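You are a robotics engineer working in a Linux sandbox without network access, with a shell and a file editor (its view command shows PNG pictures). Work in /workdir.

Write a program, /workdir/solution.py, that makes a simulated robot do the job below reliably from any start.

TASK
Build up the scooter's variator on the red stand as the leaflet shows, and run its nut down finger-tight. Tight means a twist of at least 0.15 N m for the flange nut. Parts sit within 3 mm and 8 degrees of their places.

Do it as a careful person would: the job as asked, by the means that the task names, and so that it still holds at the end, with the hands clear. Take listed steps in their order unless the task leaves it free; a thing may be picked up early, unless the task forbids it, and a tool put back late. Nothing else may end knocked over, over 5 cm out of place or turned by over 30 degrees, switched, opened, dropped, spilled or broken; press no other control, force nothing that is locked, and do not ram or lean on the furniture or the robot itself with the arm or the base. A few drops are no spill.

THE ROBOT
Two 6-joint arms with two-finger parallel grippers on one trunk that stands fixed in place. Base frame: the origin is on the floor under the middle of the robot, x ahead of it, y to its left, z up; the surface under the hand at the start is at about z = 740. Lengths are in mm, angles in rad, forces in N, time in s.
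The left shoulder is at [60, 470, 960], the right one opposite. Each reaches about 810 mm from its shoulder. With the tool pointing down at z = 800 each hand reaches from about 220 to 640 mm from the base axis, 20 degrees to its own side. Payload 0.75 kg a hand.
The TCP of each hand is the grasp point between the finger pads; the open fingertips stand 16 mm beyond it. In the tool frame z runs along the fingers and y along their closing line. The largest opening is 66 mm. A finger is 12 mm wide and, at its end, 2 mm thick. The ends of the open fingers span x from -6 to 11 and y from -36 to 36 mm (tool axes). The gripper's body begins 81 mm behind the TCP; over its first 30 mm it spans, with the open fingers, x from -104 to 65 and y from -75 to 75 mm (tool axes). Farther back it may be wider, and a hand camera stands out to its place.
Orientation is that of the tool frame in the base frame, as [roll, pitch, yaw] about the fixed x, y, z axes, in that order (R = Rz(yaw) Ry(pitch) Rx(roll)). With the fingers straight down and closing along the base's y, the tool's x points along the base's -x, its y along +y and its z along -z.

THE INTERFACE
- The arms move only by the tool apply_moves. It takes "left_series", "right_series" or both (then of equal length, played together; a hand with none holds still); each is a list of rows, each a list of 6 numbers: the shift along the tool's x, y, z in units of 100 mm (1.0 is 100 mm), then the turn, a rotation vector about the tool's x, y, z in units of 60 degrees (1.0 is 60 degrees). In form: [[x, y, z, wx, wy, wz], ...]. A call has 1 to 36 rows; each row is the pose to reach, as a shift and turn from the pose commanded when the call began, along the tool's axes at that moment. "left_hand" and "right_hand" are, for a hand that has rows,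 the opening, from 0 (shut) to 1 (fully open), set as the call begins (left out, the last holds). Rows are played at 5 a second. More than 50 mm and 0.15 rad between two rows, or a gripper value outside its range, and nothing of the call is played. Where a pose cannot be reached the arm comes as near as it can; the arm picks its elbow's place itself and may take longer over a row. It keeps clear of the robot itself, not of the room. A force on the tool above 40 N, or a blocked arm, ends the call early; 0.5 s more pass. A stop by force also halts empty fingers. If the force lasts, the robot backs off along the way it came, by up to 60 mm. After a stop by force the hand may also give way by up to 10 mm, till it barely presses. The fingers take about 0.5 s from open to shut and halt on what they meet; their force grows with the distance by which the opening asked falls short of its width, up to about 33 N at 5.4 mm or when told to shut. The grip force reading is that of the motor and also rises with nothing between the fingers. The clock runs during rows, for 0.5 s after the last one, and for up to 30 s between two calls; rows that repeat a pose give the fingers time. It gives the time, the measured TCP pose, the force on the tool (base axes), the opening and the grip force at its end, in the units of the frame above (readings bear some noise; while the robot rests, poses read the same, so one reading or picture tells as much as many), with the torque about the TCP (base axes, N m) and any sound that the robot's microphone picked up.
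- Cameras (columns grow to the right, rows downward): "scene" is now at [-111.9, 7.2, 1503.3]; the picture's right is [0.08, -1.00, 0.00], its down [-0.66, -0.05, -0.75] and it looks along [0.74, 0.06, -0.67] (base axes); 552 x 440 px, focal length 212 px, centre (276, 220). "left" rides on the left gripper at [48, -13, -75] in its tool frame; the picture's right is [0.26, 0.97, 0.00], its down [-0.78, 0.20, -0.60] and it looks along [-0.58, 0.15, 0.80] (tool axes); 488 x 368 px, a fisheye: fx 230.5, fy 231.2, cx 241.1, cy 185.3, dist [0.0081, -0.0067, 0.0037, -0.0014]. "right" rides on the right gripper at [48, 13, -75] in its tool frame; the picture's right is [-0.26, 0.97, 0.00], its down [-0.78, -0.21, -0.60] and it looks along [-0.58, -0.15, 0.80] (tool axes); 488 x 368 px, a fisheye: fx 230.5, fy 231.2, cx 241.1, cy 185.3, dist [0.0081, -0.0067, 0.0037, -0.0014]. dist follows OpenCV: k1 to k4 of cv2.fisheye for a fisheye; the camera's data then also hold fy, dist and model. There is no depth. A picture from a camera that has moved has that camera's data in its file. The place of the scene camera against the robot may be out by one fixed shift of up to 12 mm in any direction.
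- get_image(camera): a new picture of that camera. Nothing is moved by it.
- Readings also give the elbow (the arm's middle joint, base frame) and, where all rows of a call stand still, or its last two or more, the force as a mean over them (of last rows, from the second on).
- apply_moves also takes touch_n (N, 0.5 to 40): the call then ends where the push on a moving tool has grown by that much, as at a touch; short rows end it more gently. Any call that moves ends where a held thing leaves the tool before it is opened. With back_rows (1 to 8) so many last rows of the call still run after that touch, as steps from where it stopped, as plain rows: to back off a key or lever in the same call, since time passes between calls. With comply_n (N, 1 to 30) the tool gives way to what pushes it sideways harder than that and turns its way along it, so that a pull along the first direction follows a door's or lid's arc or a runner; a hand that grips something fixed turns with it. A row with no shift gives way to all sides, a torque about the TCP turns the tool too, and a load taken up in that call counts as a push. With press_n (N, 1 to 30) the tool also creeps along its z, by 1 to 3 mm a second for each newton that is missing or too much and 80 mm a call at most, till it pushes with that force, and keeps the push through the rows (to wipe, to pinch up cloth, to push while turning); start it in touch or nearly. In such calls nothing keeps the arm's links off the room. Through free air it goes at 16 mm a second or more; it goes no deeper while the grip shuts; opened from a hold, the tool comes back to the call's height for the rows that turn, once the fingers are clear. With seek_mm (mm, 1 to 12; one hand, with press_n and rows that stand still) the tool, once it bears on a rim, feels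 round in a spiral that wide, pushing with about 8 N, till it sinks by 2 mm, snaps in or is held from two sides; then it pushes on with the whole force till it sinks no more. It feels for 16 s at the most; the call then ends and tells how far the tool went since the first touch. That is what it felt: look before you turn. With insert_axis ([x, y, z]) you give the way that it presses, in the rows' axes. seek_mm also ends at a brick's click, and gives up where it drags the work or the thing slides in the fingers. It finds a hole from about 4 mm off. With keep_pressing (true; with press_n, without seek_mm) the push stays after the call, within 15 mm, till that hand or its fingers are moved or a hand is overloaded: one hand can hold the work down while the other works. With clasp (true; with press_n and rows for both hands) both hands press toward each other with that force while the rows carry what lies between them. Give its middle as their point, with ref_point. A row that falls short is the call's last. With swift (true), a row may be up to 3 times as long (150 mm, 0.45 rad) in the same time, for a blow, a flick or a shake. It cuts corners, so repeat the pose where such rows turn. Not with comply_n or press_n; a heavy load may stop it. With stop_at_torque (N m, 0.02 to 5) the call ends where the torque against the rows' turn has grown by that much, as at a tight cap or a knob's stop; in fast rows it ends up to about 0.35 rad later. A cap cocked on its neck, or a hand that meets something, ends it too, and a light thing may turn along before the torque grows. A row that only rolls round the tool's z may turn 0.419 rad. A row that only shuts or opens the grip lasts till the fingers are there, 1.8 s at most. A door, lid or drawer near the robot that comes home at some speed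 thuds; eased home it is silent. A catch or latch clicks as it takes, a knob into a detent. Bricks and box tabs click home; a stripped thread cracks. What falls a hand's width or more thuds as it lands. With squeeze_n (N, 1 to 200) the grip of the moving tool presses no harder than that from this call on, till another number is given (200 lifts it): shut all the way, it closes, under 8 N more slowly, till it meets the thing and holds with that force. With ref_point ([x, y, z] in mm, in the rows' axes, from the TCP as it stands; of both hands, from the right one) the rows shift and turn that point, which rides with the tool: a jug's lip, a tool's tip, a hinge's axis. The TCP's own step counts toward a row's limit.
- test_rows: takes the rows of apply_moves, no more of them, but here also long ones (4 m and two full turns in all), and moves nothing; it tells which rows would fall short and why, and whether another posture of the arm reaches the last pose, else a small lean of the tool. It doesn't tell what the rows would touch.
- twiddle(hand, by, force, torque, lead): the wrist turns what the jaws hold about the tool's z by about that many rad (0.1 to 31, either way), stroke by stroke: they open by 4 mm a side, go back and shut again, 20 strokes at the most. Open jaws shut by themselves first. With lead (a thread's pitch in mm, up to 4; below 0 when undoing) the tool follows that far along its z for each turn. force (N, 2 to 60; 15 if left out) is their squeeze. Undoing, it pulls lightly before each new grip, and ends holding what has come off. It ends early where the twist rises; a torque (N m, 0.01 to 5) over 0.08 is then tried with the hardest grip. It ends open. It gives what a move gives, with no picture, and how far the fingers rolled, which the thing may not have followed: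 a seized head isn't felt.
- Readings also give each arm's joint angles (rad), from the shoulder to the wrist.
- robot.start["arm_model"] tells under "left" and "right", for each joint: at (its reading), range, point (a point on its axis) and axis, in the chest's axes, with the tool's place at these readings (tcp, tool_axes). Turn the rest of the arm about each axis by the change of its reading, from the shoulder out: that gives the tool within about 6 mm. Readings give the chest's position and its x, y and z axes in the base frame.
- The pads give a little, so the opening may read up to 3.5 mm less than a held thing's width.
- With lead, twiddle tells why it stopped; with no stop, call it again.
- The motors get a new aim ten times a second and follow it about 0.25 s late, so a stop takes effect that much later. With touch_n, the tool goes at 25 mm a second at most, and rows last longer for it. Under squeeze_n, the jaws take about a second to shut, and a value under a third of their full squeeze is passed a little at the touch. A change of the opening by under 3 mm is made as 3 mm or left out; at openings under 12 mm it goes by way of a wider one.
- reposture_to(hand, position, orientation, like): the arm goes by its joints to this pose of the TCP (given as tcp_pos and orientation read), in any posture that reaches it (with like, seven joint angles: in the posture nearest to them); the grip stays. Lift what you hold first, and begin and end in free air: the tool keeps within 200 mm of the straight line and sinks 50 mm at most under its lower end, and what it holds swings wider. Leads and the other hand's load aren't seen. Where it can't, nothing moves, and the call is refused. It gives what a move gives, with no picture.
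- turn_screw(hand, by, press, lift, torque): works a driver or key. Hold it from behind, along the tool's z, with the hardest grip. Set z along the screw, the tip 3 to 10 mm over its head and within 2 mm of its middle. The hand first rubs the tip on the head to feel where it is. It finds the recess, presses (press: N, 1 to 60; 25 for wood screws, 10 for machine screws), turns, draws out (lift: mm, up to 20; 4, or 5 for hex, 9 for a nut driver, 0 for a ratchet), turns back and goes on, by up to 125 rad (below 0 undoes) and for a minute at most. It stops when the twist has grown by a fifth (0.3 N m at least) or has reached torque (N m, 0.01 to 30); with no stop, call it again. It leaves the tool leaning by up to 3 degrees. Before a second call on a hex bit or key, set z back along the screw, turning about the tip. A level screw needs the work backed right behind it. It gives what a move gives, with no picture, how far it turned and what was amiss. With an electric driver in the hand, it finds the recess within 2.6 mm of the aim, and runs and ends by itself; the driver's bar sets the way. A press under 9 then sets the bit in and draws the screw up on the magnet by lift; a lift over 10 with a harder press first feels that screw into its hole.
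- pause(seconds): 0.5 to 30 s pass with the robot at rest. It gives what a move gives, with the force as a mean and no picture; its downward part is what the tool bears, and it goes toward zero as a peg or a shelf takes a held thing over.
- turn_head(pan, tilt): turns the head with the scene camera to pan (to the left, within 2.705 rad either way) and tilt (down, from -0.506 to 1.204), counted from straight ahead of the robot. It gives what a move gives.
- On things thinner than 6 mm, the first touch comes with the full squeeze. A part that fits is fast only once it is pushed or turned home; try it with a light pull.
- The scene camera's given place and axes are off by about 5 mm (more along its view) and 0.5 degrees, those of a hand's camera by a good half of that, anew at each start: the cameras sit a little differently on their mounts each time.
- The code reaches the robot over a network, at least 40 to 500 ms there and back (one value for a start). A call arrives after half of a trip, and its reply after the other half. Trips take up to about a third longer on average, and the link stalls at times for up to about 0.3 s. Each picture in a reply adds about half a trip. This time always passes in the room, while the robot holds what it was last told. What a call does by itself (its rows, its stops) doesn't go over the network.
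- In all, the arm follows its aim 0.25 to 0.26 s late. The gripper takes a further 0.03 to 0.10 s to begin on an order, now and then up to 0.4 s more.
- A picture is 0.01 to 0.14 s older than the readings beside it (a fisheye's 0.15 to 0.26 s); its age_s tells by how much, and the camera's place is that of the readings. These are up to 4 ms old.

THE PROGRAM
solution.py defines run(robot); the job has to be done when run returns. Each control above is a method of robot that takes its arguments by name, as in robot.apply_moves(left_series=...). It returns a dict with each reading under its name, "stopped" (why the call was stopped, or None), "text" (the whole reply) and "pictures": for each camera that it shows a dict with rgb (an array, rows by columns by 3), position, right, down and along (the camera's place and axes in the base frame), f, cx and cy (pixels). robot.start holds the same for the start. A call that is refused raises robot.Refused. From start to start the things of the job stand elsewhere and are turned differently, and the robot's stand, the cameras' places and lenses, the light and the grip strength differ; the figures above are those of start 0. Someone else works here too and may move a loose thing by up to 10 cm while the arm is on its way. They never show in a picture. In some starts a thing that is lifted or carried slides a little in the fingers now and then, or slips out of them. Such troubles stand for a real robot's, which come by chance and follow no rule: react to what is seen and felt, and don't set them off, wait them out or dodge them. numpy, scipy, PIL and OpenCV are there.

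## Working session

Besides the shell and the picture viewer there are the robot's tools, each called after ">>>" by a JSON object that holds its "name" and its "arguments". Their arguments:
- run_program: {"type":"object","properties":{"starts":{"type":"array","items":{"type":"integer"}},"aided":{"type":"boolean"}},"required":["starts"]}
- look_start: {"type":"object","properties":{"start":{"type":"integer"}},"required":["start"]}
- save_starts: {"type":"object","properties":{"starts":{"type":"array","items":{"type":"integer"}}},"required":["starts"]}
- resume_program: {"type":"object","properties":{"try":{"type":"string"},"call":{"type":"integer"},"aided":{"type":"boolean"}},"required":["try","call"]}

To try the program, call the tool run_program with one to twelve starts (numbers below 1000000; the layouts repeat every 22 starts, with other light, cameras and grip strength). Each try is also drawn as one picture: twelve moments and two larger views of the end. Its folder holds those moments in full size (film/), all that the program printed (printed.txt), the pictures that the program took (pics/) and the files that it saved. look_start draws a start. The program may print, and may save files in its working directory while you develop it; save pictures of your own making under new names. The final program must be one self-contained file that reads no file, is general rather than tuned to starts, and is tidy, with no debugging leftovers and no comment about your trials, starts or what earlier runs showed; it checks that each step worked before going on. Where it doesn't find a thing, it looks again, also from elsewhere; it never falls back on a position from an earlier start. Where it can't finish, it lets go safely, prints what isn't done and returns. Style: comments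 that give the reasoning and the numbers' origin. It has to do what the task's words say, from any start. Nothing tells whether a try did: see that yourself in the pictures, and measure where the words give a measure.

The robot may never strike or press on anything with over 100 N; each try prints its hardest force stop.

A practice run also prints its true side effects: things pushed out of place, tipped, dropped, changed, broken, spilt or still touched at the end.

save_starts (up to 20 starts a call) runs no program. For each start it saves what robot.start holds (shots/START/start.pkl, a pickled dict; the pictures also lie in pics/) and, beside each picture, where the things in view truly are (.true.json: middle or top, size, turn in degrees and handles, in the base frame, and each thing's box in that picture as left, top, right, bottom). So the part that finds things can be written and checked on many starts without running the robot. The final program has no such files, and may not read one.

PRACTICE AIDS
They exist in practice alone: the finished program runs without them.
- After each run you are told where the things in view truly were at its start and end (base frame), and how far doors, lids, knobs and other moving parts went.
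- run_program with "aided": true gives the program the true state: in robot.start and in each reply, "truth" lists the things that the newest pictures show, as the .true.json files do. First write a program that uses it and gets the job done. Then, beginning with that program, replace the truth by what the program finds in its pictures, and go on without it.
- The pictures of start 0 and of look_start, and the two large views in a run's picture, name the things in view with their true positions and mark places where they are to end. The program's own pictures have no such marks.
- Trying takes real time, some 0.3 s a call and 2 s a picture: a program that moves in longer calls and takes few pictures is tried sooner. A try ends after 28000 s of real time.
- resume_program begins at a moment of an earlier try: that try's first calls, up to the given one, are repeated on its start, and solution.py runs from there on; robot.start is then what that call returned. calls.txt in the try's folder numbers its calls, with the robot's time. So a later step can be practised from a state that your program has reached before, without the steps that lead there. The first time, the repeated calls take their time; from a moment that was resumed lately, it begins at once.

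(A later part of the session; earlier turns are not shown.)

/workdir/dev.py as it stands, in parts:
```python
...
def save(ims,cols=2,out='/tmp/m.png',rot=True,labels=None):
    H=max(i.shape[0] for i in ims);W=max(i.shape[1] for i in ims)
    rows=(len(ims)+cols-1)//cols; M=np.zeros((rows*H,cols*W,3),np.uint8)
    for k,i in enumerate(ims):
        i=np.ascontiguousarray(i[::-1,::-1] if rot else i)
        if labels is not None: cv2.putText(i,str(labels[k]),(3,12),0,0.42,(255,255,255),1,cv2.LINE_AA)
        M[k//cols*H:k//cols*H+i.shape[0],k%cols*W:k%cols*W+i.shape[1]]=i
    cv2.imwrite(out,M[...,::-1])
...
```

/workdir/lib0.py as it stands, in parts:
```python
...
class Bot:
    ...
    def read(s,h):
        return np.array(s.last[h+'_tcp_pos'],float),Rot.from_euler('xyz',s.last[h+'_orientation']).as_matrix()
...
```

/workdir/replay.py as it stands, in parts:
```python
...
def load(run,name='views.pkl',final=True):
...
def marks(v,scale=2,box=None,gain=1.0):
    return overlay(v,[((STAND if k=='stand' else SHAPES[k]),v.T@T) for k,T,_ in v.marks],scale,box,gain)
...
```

```bash
cd /workdir; cat src/a_base.py src/j_job.py
```

```text
import copy
import functools
import itertools

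import cv2
import numpy as np
from scipy import ndimage
from scipy.optimize import least_squares
from scipy.spatial import ConvexHull
from scipy.spatial.transform import Rotation

PI = np.pi
DEG = PI / 180
UP = np.array([0.0, 0.0, 1.0])
HANDS = ("left", "right")
TABLE = 740.0  # height of the bench, from the task


class Trouble(Exception):
    """A step did not go as planned."""


# ---------------------------------------------------------------- poses (4 x 4, mm)

def unit(v):
    v = np.asarray(v, float)
    return v / (np.linalg.norm(v, axis=-1, keepdims=True) + 1e-12)


def wrap(angle, period=2 * PI):
    return (angle + period / 2) % period - period / 2


def pose(p=(0, 0, 0), R=None):
    T = np.eye(4)
    T[:3, 3] = p
    if R is not None:
        T[:3, :3] = R
    return T


def shift(x=0.0, y=0.0, z=0.0):
    return pose((x, y, z))


def turn(vector):
    return pose(R=Rotation.from_rotvec(np.array(vector, float)).as_matrix())


def rx(a):
    c, s = np.cos(a), np.sin(a)
    return np.array([[1, 0, 0, 0], [0, c, -s, 0], [0, s, c, 0], [0, 0, 0, 1.0]])


def ry(a):
    c, s = np.cos(a), np.sin(a)
    return np.array([[c, 0, s, 0], [0, 1, 0, 0], [-s, 0, c, 0], [0, 0, 0, 1.0]])


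def rz(a):
    c, s = np.cos(a), np.sin(a)
    return np.array([[c, -s, 0, 0], [s, c, 0, 0], [0, 0, 1, 0], [0, 0, 0, 1.0]])


def inv(T):
    return pose(-T[:3, :3].T @ T[:3, 3], T[:3, :3].T)


def carry(T, points):
    return np.asarray(points, float) @ T[:3, :3].T + T[:3, 3]


def nudge(T, d):
    """T shifted by d[:3] and turned about its own origin by d[3:], both in the outer frame."""
    return pose(T[:3, 3] + d[:3], turn(d[3:])[:3, :3] @ T[:3, :3])


def gap(A, B):
    """The d for which nudge(B, d) is A."""
    return np.r_[A[:3, 3] - B[:3, 3], Rotation.from_matrix(A[:3, :3] @ B[:3, :3].T).as_rotvec()]


def heading(v):
    return np.arctan2(v[1], v[0])


def norm(v):
    return float(np.linalg.norm(v))


# ---------------------------------------------------------------- the job

class Worker:
    """Moves the arms about the bench and keeps the picture of the bench up to date."""

    def __init__(self, robot):
        self.robot = robot
        self.arms = [Arm(robot, hand) for hand in HANDS]
        self.bench = Bench()
        self.planner = Planner(self.bench, self.arms)
        self.sightings, self.stay, self.sweeps = [], 0, 0
        self.carried = None  # the part last taken, with its grasp

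    # ------------------------------------------------------------ getting about

    def raised(self, arm, q, z):
        """The posture with the tool at least at height z, drawn in where the reach demands."""
        T = arm.at(q)
        inward = unit((SHOULDER[arm.hand] - T[:3, 3]) * [1, 1, 0])
        for back in range(0, 200, 4):
            higher = arm.joints(pose(inward * back + UP * max(z - T[2, 3], 0)) @ T, -0.07)
            if higher is not None:
                return higher
        return q

    def route(self, arm, goal, opening):
        """Up, across by the joints and down again, as low as leaves 14 mm of room."""
        solids, opening = self.bench.solids(), max(opening, arm.width)

        def room(q):
            return self.bench.clearance(arm.at(q), opening, solids, arm.held)

        def between(a, b):
            n = int(np.abs((b - a) * [28, 28, 20, 10, 10, 7.5]).max()) + 1  # about 20 mm apart
            return [a + (b - a) * (i + 1) / n for i in range(n)]

        ends = arm.tool[2, 3], arm.at(goal)[2, 3]
        tight = min(room(arm.q), room(goal)) - 1
        best = (-np.inf, None)
        for z in [min(ends)] + list(np.arange(max(ends), max(max(ends), 960) + 1, 20)):
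            a, b = self.raised(arm, arm.q, z), self.raised(arm, goal, z)
            lifts, across = between(arm.q, a) + between(b, goal), between(a, b)
            spare = min(min(map(room, across)) - 14, min(map(room, lifts)) - min(tight, 5))
            if spare > best[0]:
                best = spare, [a, b, goal]
            if spare >= 0:
                break
        return best[1]

    def travel(self, arm, T, opening=None):
        goal = arm.joints(T)
        if goal is None:
            raise Trouble("a pose is out of reach")
        for other in self.arms:
            if other is not arm and norm((other.tool - T)[:2, 3]) < 380:
                self.park(other)
        for _ in range(3):
            if not arm.follow(self.route(arm, goal, opening or 0), opening=opening):
                arm.glide(shift(z=20) @ arm.tool)
            elif norm((arm.tool - T)[:3, 3]) < 25:
                print("   arrived", D6(gap(arm.tool, T))) if norm((arm.tool - T)[:3, 3]) > 6 else None  #D
                return
            print("   short", D6(gap(arm.tool, T)), arm.read, goal)  #D
        raise Trouble("the arm does not get to where it was sent")

    def park(self, arm):
        home = shift(300, arm.side * 440, 960) @ DOWN
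        if norm((arm.tool - home)[:3, 3]) > 40:
            arm.follow(self.route(arm, arm.joints(home), 0))

    def viewpoint(self, arm, p, distance, lean=10, swing=0, off=15):
        """A free pose from which p shows, so many degrees from the tool's axis, before the fingers."""
        sight = turn(unit(np.cross(UP, -arm.mount[:3, 3])) * off * DEG)[:3, 2]
        outward = heading(p - SHOULDER[arm.hand])
        solids = self.bench.solids()
        options = itertools.product((0, 30, 70), range(0, 60, 10), (0, 25, -25, 60, -60))
        for farther, more, aside in sorted(options, key=lambda o: o[0] + o[1] + abs(o[2]) / 2):
            T = rz(outward + (swing + aside) * DEG) @ ry(-(lean + more) * DEG) @ DOWN
            T = pose(p - carry(T, arm.mount[:3, 3] + (distance + farther) * sight)) @ T
            if arm.joints(T, 0.05) is not None and self.bench.clearance(T, 66, solids, arm.held) > 12:
                eye = carry(T, arm.mount[:3, 3])
                sightline = eye + np.outer(np.linspace(0, 1 - 25 / distance, 30), p - eye)
                if self.bench.stand is None or self.bench.from_stud(p) < RIM \
                        or self.bench.room(sightline, np.zeros(30), self.bench.assembly()) > 8:
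                    return T
        return None

    def view_of(self, arm, p, distance, **options):
        T = self.viewpoint(arm, p, distance, **options)
        if T is None:
            return None
        self.travel(arm, T, opening=None if arm.held else 66)
        return arm.look()

    # ------------------------------------------------------------ the stand and the calibration

    def fitted_solids(self):
        return self.bench.assembly()[1:]

    def sight(self, view, search=0.0):
        """The stand's pose as this picture shows it, or None; it also serves the calibration."""
        fit = sight_stand(view, self.bench.stand, self.fitted_solids(), search)
        if search > 4 * DEG:  # from far off, the first fit may stop short
            fit = sight_stand(view, fit.T, self.fitted_solids(), 2 * DEG)
        print("  stand in", view.index, view.arm.hand, "%.2f" % fit.agree, fit.count, D6(gap(fit.T, self.bench.stand)))  #D
        dev_mark(view, "stand", fit.T)  #D
        if fit.agree < 0.55 or fit.count < 120:
            return None
        self.sightings.append(Sighting(view, fit, self.stay))
        return fit.T

    def recalibrate(self):
        self.bench.stand = calibrate(self.arms, self.sightings[:16] + self.sightings[16:][-16:])

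    def sweep_bench(self):
        """Pictures of all the bench that the arms can reach, each time from other places."""
        views, n = [], self.sweeps
        self.sweeps += 1
        for arm in self.arms:
            for x, y in (290, 370), (450, 400), (600, 340), (610, 110), (440, 150), (300, 110):
                p = np.array([x + 30 * np.sin(2 * n), arm.side * (y + 40 * np.sin(n)), TABLE])
                views.append(self.view_of(arm, p, 250, lean=5, swing=25 * np.sin(4 * n), off=8))
            self.park(arm)
        return [view for view in views if view]

    def find_stand(self, views):
        """Find the stand, and calibrate both arms on it."""
        fits = [(discover_stand(Colours(view)), view) for view in views]
        fits = [(fit.agree * min(fit.count / 700, 1), fit.T) for fit, _ in fits if fit]
        print("discover", [(round(s, 2), P6(T)) for s, T in fits])  #D
        if not fits or max(score for score, _ in fits) < 0.4:
            return False
        T = max(fits, key=lambda item: item[0])[1]
        self.bench.stand = shift(T[0, 3], T[1, 3], TABLE) @ rz(heading(T[:, 0]))
        # Views that differ in lean and roll tell the wrist's offsets apart.
        close = []
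        for arm in self.arms:
            for distance, lean, swing in (190, 0, 75), (190, 35, 0), (190, 0, -75):
                close.append(self.view_of(arm, carry(self.bench.stand, 45 * UP), distance,
                                          lean=lean, swing=swing, off=5))
            self.park(arm)
        close = self.close_views = [view for view in close if view]
        seen = [(view, self.sight(view, 10 * DEG)) for view in close]
        seen = [(view, T) for view, T in seen if T is not None]
        if {view.arm for view, _ in seen} != set(self.arms):
            self.sightings.clear()
            return False
        marks = [sum(likeness(view, MARKS, [T @ rz(k * PI / 3)], 0.8)[0] for view, T in seen)
                 for k in range(6)]
        print("marks", np.array(marks))  #D
        for sighting in self.sightings:
            sighting.seen = sighting.seen @ rz(np.argmax(marks) * PI / 3)
        self.recalibrate()
        # With the cameras placed better, the fits are made anew, and in the wide views too.
        self.sightings.clear()
        for view in close + views:
            if norm(view.eye - self.bench.stand[:3, 3]) < 340:
                self.sight(view.place(), 3 * DEG)
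        self.recalibrate()
        return True

    # ------------------------------------------------------------ the loose parts

    def take_stock(self, views):
        pictures = [Colours(view.place()) for view in views]
        if not self.bench.fixtures:
            self.bench.find_leaflet(pictures)
        self.bench.chart(pictures)
        for kind in "plate", "boss":
            if not self.bench.seats(kind) and not self.candidates(kind):
                note_steel_part(pictures, self.bench, kind)
        note_small_parts(pictures, self.bench)
        for colours in pictures:
            forget_missing(colours, self.bench)
        print([(p.kind or p.colour, p.p.round().tolist()) for p in self.bench.parts])  #D

    def get_to_know(self):
        for _ in range(3):
            views = self.sweep_bench()
            for arm in self.arms:
                arm.find_fingers([view for view in views if view.arm is arm])
            if self.find_stand([view.place() for view in views]):
                return self.take_stock(views + self.close_views)
        raise Trouble("the red stand was not found")

    def nearer_arm(self, p):
        return min(self.arms, key=lambda arm: norm((p - SHOULDER[arm.hand])[:2]))

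    def examine(self, part):
        """Tell from close by what a part is and how it lies. False if it is not there."""
        bench, grey = self.bench, part.colour == "grey"
        kinds = [part.kind] if grey else [kind for kind in COLOUR if COLOUR[kind] == part.colour]
        arm, size = self.nearer_arm(part.p), SHAPES[kinds[0]].radius
        strayed = bench.from_stud(part.p) < RIM
        around, pictures, fits = [], [], []
        for swing in 0, 65, -65:
            view = self.view_of(arm, part.p, 125 + size, swing=swing)
            if view is None:
                continue
            around.append(Colours(view))
            colours = around[-1].among(bench.assembly() * strayed)
            spots = [view.on_level(view.pixel(p), part.p[2])
                     for p, _, _ in patches(colours, bench, part.colour, part)]
            spots = [p for p in spots if norm(p - part.p) < size + 14] + [part.p] * (grey and strayed)
            if not spots:
                if pictures or strayed:
                    continue
                break
            pictures.append(colours)
            found = recognise(colours, kinds, min(spots, key=lambda p: norm(p - part.p)), bench)
            fits += distinct(found + ([track(colours, part.kind, part.T)] if part.kind else []), 4)
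            if len(pictures) > 1:
                fits = [cross_check(pictures, fit) for fit in fits]
            fits = distinct(fits, 4)
            print("  examine", view.index, [(f.kind, "%.2f" % f.score, P6(f.T)) for f in fits[:2]])  #D
            dev_mark(view, fits[0].kind, fits[0].T, "%.2f" % fits[0].score)  #D
            lead = fits[0].score - max([fit.score for fit in fits[1:]] + [0])
            # Steel mirrors, and near a board's edge the height is open: both need two pictures.
            plain = not grey and not strayed and len(bench.floors(part.p, size + 3)) == 1
            if (fits[0].score > 0.45 and lead > 0.04 if len(pictures) > 1 else
                    fits[0].score > 0.6 and lead > 0.1 and plain):
                break
        bench.parts.remove(part)
        if fits and fits[0].score > 0.25 and all(
                norm((fits[0].T - T)[:3, 3]) > 5 for _, T in bench.assembly()):
            part.kind, part.T = fits[0].kind, resting(pictures[-1].view, fits[0], bench)
            # The same thing may have been listed twice, from two sides.
            bench.parts = [other for other in bench.parts if other.colour != part.colour
                           or norm((other.p - part.p)[:2]) > 11] + [part]
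        elif grey:
            bench.decoys.append(part.p)
        for colours in around:
            forget_missing(colours, bench)
        note_small_parts(around[-1:], bench)
        return part in bench.parts

    def check_hold(self, arm, kind, grasp):
        """Measure how the part sits in the fingers now. Returns the picture that showed it."""
        view = arm.look()
        view.held = None
        colours, shape, expected = Colours(view.place()), SHAPES[kind], view.tool @ inv(grasp.T)
        # Faces that lie flat on the pads leave a part free only to slide and to swing between them.
        prior = spread((2.5, 0.8, 2.5), 10 if grasp.rough else (0.8, 10, 0.8), view.tool)

        def best(starts):
            return max((refit(colours, kind, T, prior, (5, 4, 3, 3, 2, 2)) for T in starts),
                       key=lambda fit: fit.score)

        fit = best([expected, sweep(view, shape, expected, 0.05, 1.5)[0]])
        if fit.score < 0.45:  # it may have slid along the pads, or swung between them
            moves = [shift(x, 0, z) @ pose(PAD) @ ry(angle * DEG) @ pose(-PAD)
                     for x in (-4, 0, 4) for z in (0, 5) for angle in (-20, 0, 20)]
            slid = best([view.tool @ move @ inv(grasp.T) for move in moves])
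            fit = slid if slid.score > fit.score + 0.1 else fit
        print("  hold", view.index, "w %.1f" % arm.width, "%.2f %.2f %d" % (fit.score, fit.agree, fit.count), D6(gap(inv(view.tool) @ fit.T, inv(grasp.T))))  #D
        dev_mark(view, kind, fit.T, "hold %.2f" % fit.score)  #D
        if fit.score > 0.3:
            grasp.T = inv(fit.T) @ view.tool
        arm.held = view.held = shape, inv(grasp.T)
        return view.place()

    def take(self, part, arm, grasp, opening):
        """Pick a part up. False if it was no longer where it had been seen, or did not come."""
        strayed = self.bench.from_stud(part.p) < RIM
        lift = max(ENTRY[part.kind] * strayed, 30)
        self.travel(arm, part.T @ grasp.T @ shift(z=-30), opening)
        colours = Colours(arm.look()).among(self.bench.assembly() * strayed)
        fit = track(colours, part.kind, part.T)
        print("  pre-grasp", colours.view.index, "%.2f" % fit.score, D6(gap(fit.T, part.T)))  #D
        dev_mark(colours.view, part.kind, fit.T, "pre %.2f" % fit.score)  #D
        if fit.score > 0.3:
            part.T = fit.T
        elif part.failures < 2:  # a part that stays put but shows badly is taken all the same
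            return False
        T = part.T @ grasp.T
        for back in 14, 0:
            arm.glide(T @ shift(z=-back), spacing=5)
            arm.settle(T @ shift(z=-back))
        print("  at grasp", D6(gap(inv(T) @ arm.tool, np.eye(4))))  #D
        # Closing draws the part to the middle, but leaves it as it lay in the other directions.
        off = inv(T) @ arm.tool
        grasp.T = grasp.T @ shift(off[0, 3], 0, off[2, 3])
        arm.grip(0)
        if grasp.holds(arm.width):
            arm.glide(shift(z=lift) @ T, spacing=6)
            if grasp.holds(arm.width):
                self.bench.parts.remove(part)
                self.carried = part, grasp
                self.check_hold(arm, part.kind, grasp)
                return True
            if arm.width > 4:
                arm.glide(shift(z=3) @ T, spacing=6, free=False)
        print(f"the {part.kind} is not in the fingers as planned")
        part.misses.append(T)
        self.let_go(arm, max(opening, arm.width + 6))
        return False

    def let_go(self, arm, opening, away=30):
        arm.held = None
        arm.grip(opening)
        arm.withdraw(arm.tool @ shift(z=-away))

    def lay(self, arm, keep_clear=()):
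        """Set the held part down on the mat, as near to the way it goes in as can be."""
        part, grasp = self.carried
        spots, solids = self.planner.spots(arm, part, keep_clear), self.bench.solids()
        T = self.planner.laying(arm, part, grasp, spots, solids)[1]
        if not spots:
            raise Trouble(f"there is no place to put the {part.kind}")
        if T is None:  # it sits askew in the fingers, and has to settle as it will
            T = pose(spots[0]) @ DOWN @ inv(grasp.T)
            T = shift(z=max(foot(SHAPES[part.kind], T) + TABLE - T[2, 3], 17)) @ T
        self.planner.shunned.append(T[:2, 3])  # till the place has proved good
        self.travel(arm, shift(z=22) @ T @ grasp.T)
        self.check_hold(arm, part.kind, grasp)
        arm.glide(shift(z=3) @ T @ grasp.T, spacing=5)
        arm.press(2, 7)
        part.T, part.laid = arm.tool @ inv(grasp.T), part.laid + 1
        part.failures, part.misses = 0, []
        if part.p[2] - foot(SHAPES[part.kind], part.T) > TABLE + 12:
            raise Trouble(f"the {part.kind} does not get down to the mat")
        self.planner.shunned.pop()
        print("  laid", P6(part.T), "foot %.1f" % (part.p[2] - foot(SHAPES[part.kind], part.T)), "lean %.0f" % lean(arm.tool))  #D
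        self.let_go(arm, arm.width + 10)
        self.bench.parts.append(part)

    def clear_away(self, part, keep_clear):
        """Move a part that is in the way to a free place."""
        if part in self.bench.parts and self.examine(part):
            plan = self.planner.plan(part, False, keep_clear)
            if plan and self.take(part, *plan[:3]):
                self.lay(plan[0], keep_clear)
            else:
                part.failures += 1

    def candidates(self, kind):
        found = [part for part in self.bench.parts
                 if part.kind == kind or part.kind is None and part.colour == COLOUR[kind]]
        return sorted(found, key=lambda part: (part.failures, self.bench.from_stud(part.p) > RIM,
                                               -part.laid, part.kind is None, part.p[0]))

    def fetch(self, kind):
        """Get a part into a hand, held so that it can be built in. Returns arm and grasp."""
        for _ in range(16):
            if not self.candidates(kind):
                raise Trouble(f"no {kind} is in sight")
            part = self.candidates(kind)[0]
            if not self.examine(part) or part.kind != kind:
                continue
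            plan = self.planner.plan(part)
            if plan and self.take(part, *plan[:3]):
                arm, grasp, _, direct = plan
                if direct and self.planner.seating(arm, kind, grasp, self.bench.solids())[0] < np.inf:
                    return arm, grasp
                self.lay(arm)
                continue
            part.failures += 1
            if plan is None and part.failures > 3:
                break
            if plan is None and part.failures > 1:  # its neighbours may leave the fingers no room
                for other in [other for other in self.bench.parts if other is not part]:
                    if norm(other.p - part.p) < other.solid[0].radius + part.solid[0].radius + 25:
                        self.clear_away(other, [part.p[:2]])
        raise Trouble(f"the {kind} could not be picked up")
```

```bash
cd /workdir; cat replay.py; cat dev.py | head -60; ls runs/025_start127/pics | tail -5
```

```text
exec(open('/workdir/dev.py').read())
class FakeArm:
    def __init__(s,hand): s.hand=hand; s.mat=None; s.side=1 if hand=='left' else -1
    at=Arm.at
def load(run,name='views.pkl',final=True):
    D=pickle.load(open(f'/workdir/runs/{run}/{name}','rb'))
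    arms={h:FakeArm(h) for h in HANDS}; V=[]
    _VIEWS.clear()
    for d in D:
        a=arms[d['hand']]; a.offset=d['offset'].copy(); a.flange=d.get('flange',np.zeros(2)); a.mount=d['mount']; a.told_mount=d['told']; a.width=d['width']
        a.held=(SHAPES[d['held'][0]],d['held'][1]) if d['held'] else None
        v=HandView(d['pic'],a,d['read']); v.marks=d['marks']; v.T0=d['T']; v.truth=d.get('truth'); v.call=d.get('call'); V.append(v)
    return arms,V
def show_masks(c):
    im=(c.view.rgb*0.5).astype(np.uint8)
    for k,col in ('yellow',(255,255,0)),('green',(0,255,0)),('grey',(255,255,255)),('red',(255,0,0)): im[c.masks[k]]=col
    return im
def marks(v,scale=2,box=None,gain=1.0):
    return overlay(v,[((STAND if k=='stand' else SHAPES[k]),v.T@T) for k,T,_ in v.marks],scale,box,gain)
def gallery(V,idx=None,r=55,scale=3,cols=6,out='/tmp/m.png',plain=False,gain=1.0,skip=('stand',)):
    ims=[];lab=[]
    for v in V:
        if idx is not None and v.index not in idx: continue
        m=[x for x in v.marks if x[0] not in skip]
        if not m: continue
        c=v.pixel((v.T@m[0][1])[:3,3])
        if plain: ims.append(overlay(v,[],scale,(c,r),gain)); lab.append(v.index)
        ims.append(marks(v,scale,(c,r),gain)); lab.append('%d %s'%(v.index,m[0][2]))
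    if out: save(ims,cols=cols,labels=lab,out=out)
    return ims,lab
import glob,pickle,json,sys,time
for f in sorted(glob.glob('/workdir/src/*.py')): exec(compile(open(f).read(),f,'exec'))
exec(open('/workdir/devhook.py').read())
np.set_printoptions(suppress=True,linewidth=200,precision=2)
def camT(p):
    u,_,v=np.linalg.svd(np.c_[p['right'],p['down'],p['along']]); return pose(p['position'],u@v)
def overlay(view,items,scale=2,box=None,gain=1.0):
    im=cv2.resize(np.clip(view.rgb*gain,0,255).astype(np.uint8),None,fx=scale,fy=scale,interpolation=cv2.INTER_CUBIC)
    for k,(shape,T) in enumerate(items):
        pts,_=view.edges(shape,T)
        for uv in (view.pixel(carry(T,pts))+0.5)*scale-0.5:
            cv2.circle(im,(int(uv[0]*16),int(uv[1]*16)),10,[(255,0,255),(255,0,0),(0,0,255),(0,255,255)][k%4],-1,cv2.LINE_AA,4)
    if box is not None:
        c,r=box; c=(np.array(c)*scale).astype(int); r=int(r*scale)
        im=cv2.copyMakeBorder(im,2*r,2*r,2*r,2*r,0); c=np.clip(c,-r,[im.shape[1]-3*r-2*r+r,im.shape[0]-3*r-2*r+r])+2*r; im=im[c[1]-r:c[1]+r,c[0]-r:c[0]+r]
    return im
def save(ims,cols=2,out='/tmp/m.png',rot=True,labels=None):
    H=max(i.shape[0] for i in ims);W=max(i.shape[1] for i in ims)
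    rows=(len(ims)+cols-1)//cols; M=np.zeros((rows*H,cols*W,3),np.uint8)
    for k,i in enumerate(ims):
        i=np.ascontiguousarray(i[::-1,::-1] if rot else i)
        if labels is not None: cv2.putText(i,str(labels[k]),(3,12),0,0.42,(255,255,255),1,cv2.LINE_AA)
        M[k//cols*H:k//cols*H+i.shape[0],k%cols*W:k%cols*W+i.shape[1]]=i
    cv2.imwrite(out,M[...,::-1])
def refine(make,params,obs,free,spans=(4,3,2,2,1.5),prior=None,psig=2.0):
    """obs: list of [views, T]; params dict -> jointly refined with the poses. make(params, spacing-frozen)"""
    names=list(free); p0=dict(params)
    prior=spread(20,10) if prior is None else prior
    T0=[o[1].copy() for o in obs]
    for span in spans:
        sh=make(params); alt=[]
        for n in names:
            for eps in (0.01,-0.01):
                q=dict(params); q[n]+=eps; s2=make(q)
                if len(s2.points)==len(sh.points): break
            alt.append((s2,eps))
        N=len(names)+6*len(obs); Js=[];rs=[];ws=[]
        for k,(views,T) in enumerate(obs):
          for v in views:
            eye=carry(inv(T),v.eye); allp,allt=sh.edges(eye); pts,tan=v.edges(sh,T)
            if len(pts)==0: continue
            idx=np.argmin(np.linalg.norm(allp[None]-pts[:,None],axis=2)+np.linalg.norm(allt[None]-tan[:,None],axis=2),1)
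            w=carry(T,pts); uv,nr=v.across(w,tan@T[:3,:3].T); off,cl=v.find_edges(uv,nr,span)
            push=np.stack([((v.pixel(w+0.1*e)-uv)*nr).sum(1)/0.1 for e in np.eye(3)],1)
            J=np.zeros((len(pts),N)); J[:,len(names)+6*k:len(names)+6*k+6]=np.c_[push,np.cross(w-T[:3,3],push)]
            for j,(s2,eps) in enumerate(alt):
                e2=s2.edges(eye)[0]
                if len(e2)==len(allp): J[:,j]=(((e2[idx]-pts)/eps@T[:3,:3].T)*push).sum(1)
            Js.append(J);rs.append(off);ws.append(cl)
        J,r,cl=map(np.concatenate,(Js,rs,ws)); P=np.zeros((N,N)); g=np.zeros(N)
        for j,n in enumerate(names): P[j,j]=psig**-2; g[j]=p0[n]-params[n]
        for k,o in enumerate(obs): s=slice(len(names)+6*k,len(names)+6*k+6); P[s,s]=prior[k] if isinstance(prior,list) else prior; g[s]=gap(T0[k],o[1])
        d=np.zeros(N)
        for _ in range(5):
            w=cl/(1+((r-J@d)/(0.2*span+0.1))**2)**2/0.49; H=J.T@(J*w[:,None])+P; d=np.linalg.solve(H,J.T@(w*r)+P@g)
        params=dict(params)
        for j,n in enumerate(names): params[n]+=d[j]
        for k,o in enumerate(obs): o[1]=nudge(o[1],d[len(names)+6*k:len(names)+6*k+6])
    sd=np.sqrt(np.diag(np.linalg.inv(H)))
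    print(', '.join('%s=%.2f(%.2f)'%(n,params[n],sd[j]) for j,n in enumerate(names)),'agree %.2f'%((cl*(abs(r-J@d)<0.8)).mean()))
596_right.png
598_right.json
598_right.png
600_right.json
600_right.png
```

View /workdir/runs/025_start127/film.png

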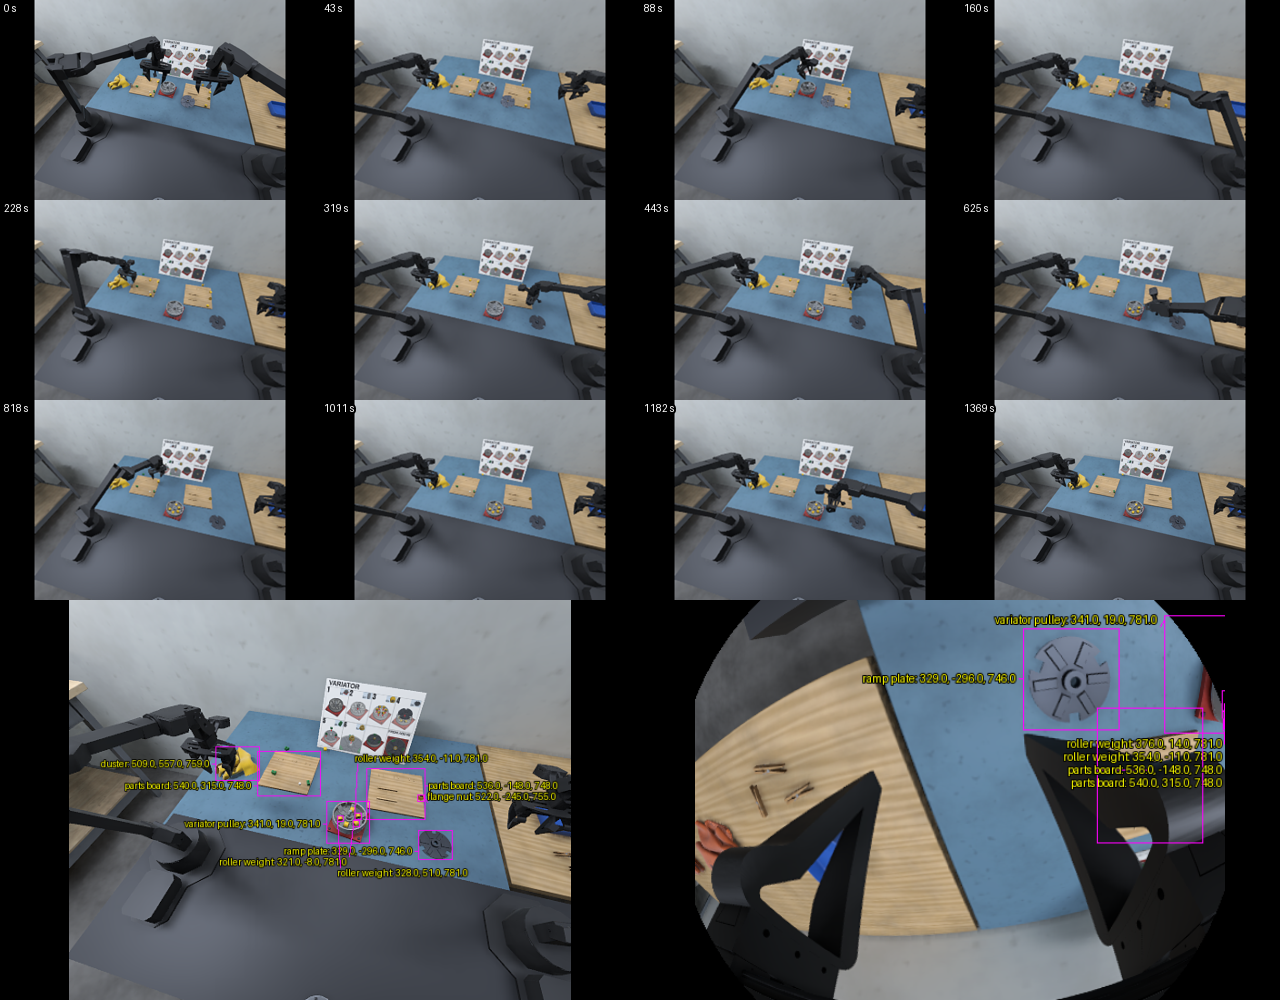

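```bash
cd /workdir; cat > t40.py <<'E'
exec(open('replay.py').read())
arms,V=load('025_start127')
idx=[57,58,59,92,93,94,95]
for i in idx:
    v=V[i]; print(i,v.call,[(t['name'],t.get('middle',t.get('top'))) for t in (v.truth or []) if 'roller' in t['name']])
save([marks(V[i],1.3) for i in idx],cols=3,labels=idx)
E
python3 t40.py
```

```text
57 200 [('roller weight', None), ('roller weight', None), ('roller weight', None), ('roller weight', None), ('roller weight', None)]
58 202 [('roller weight', None), ('roller weight', None), ('roller weight', None), ('roller weight', None), ('roller weight', None)]
59 204 [('roller weight', None), ('roller weight', None), ('roller weight', None), ('roller weight', None), ('roller weight', None)]
92 321 [('roller weight', None), ('roller weight', None), ('roller weight', None), ('roller weight', None), ('roller weight', None), ('roller weight', None)]
93 323 [('roller weight', None), ('roller weight', None), ('roller weight', None), ('roller weight', None), ('roller weight', None), ('roller weight', None)]
94 325 [('roller weight', None), ('roller weight', None), ('roller weight', None), ('roller weight', None), ('roller weight', None), ('roller weight', None)]
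95 327 [('roller weight', None), ('roller weight', None), ('roller weight', None), ('roller weight', None), ('roller weight', None), ('roller weight', None)]
```

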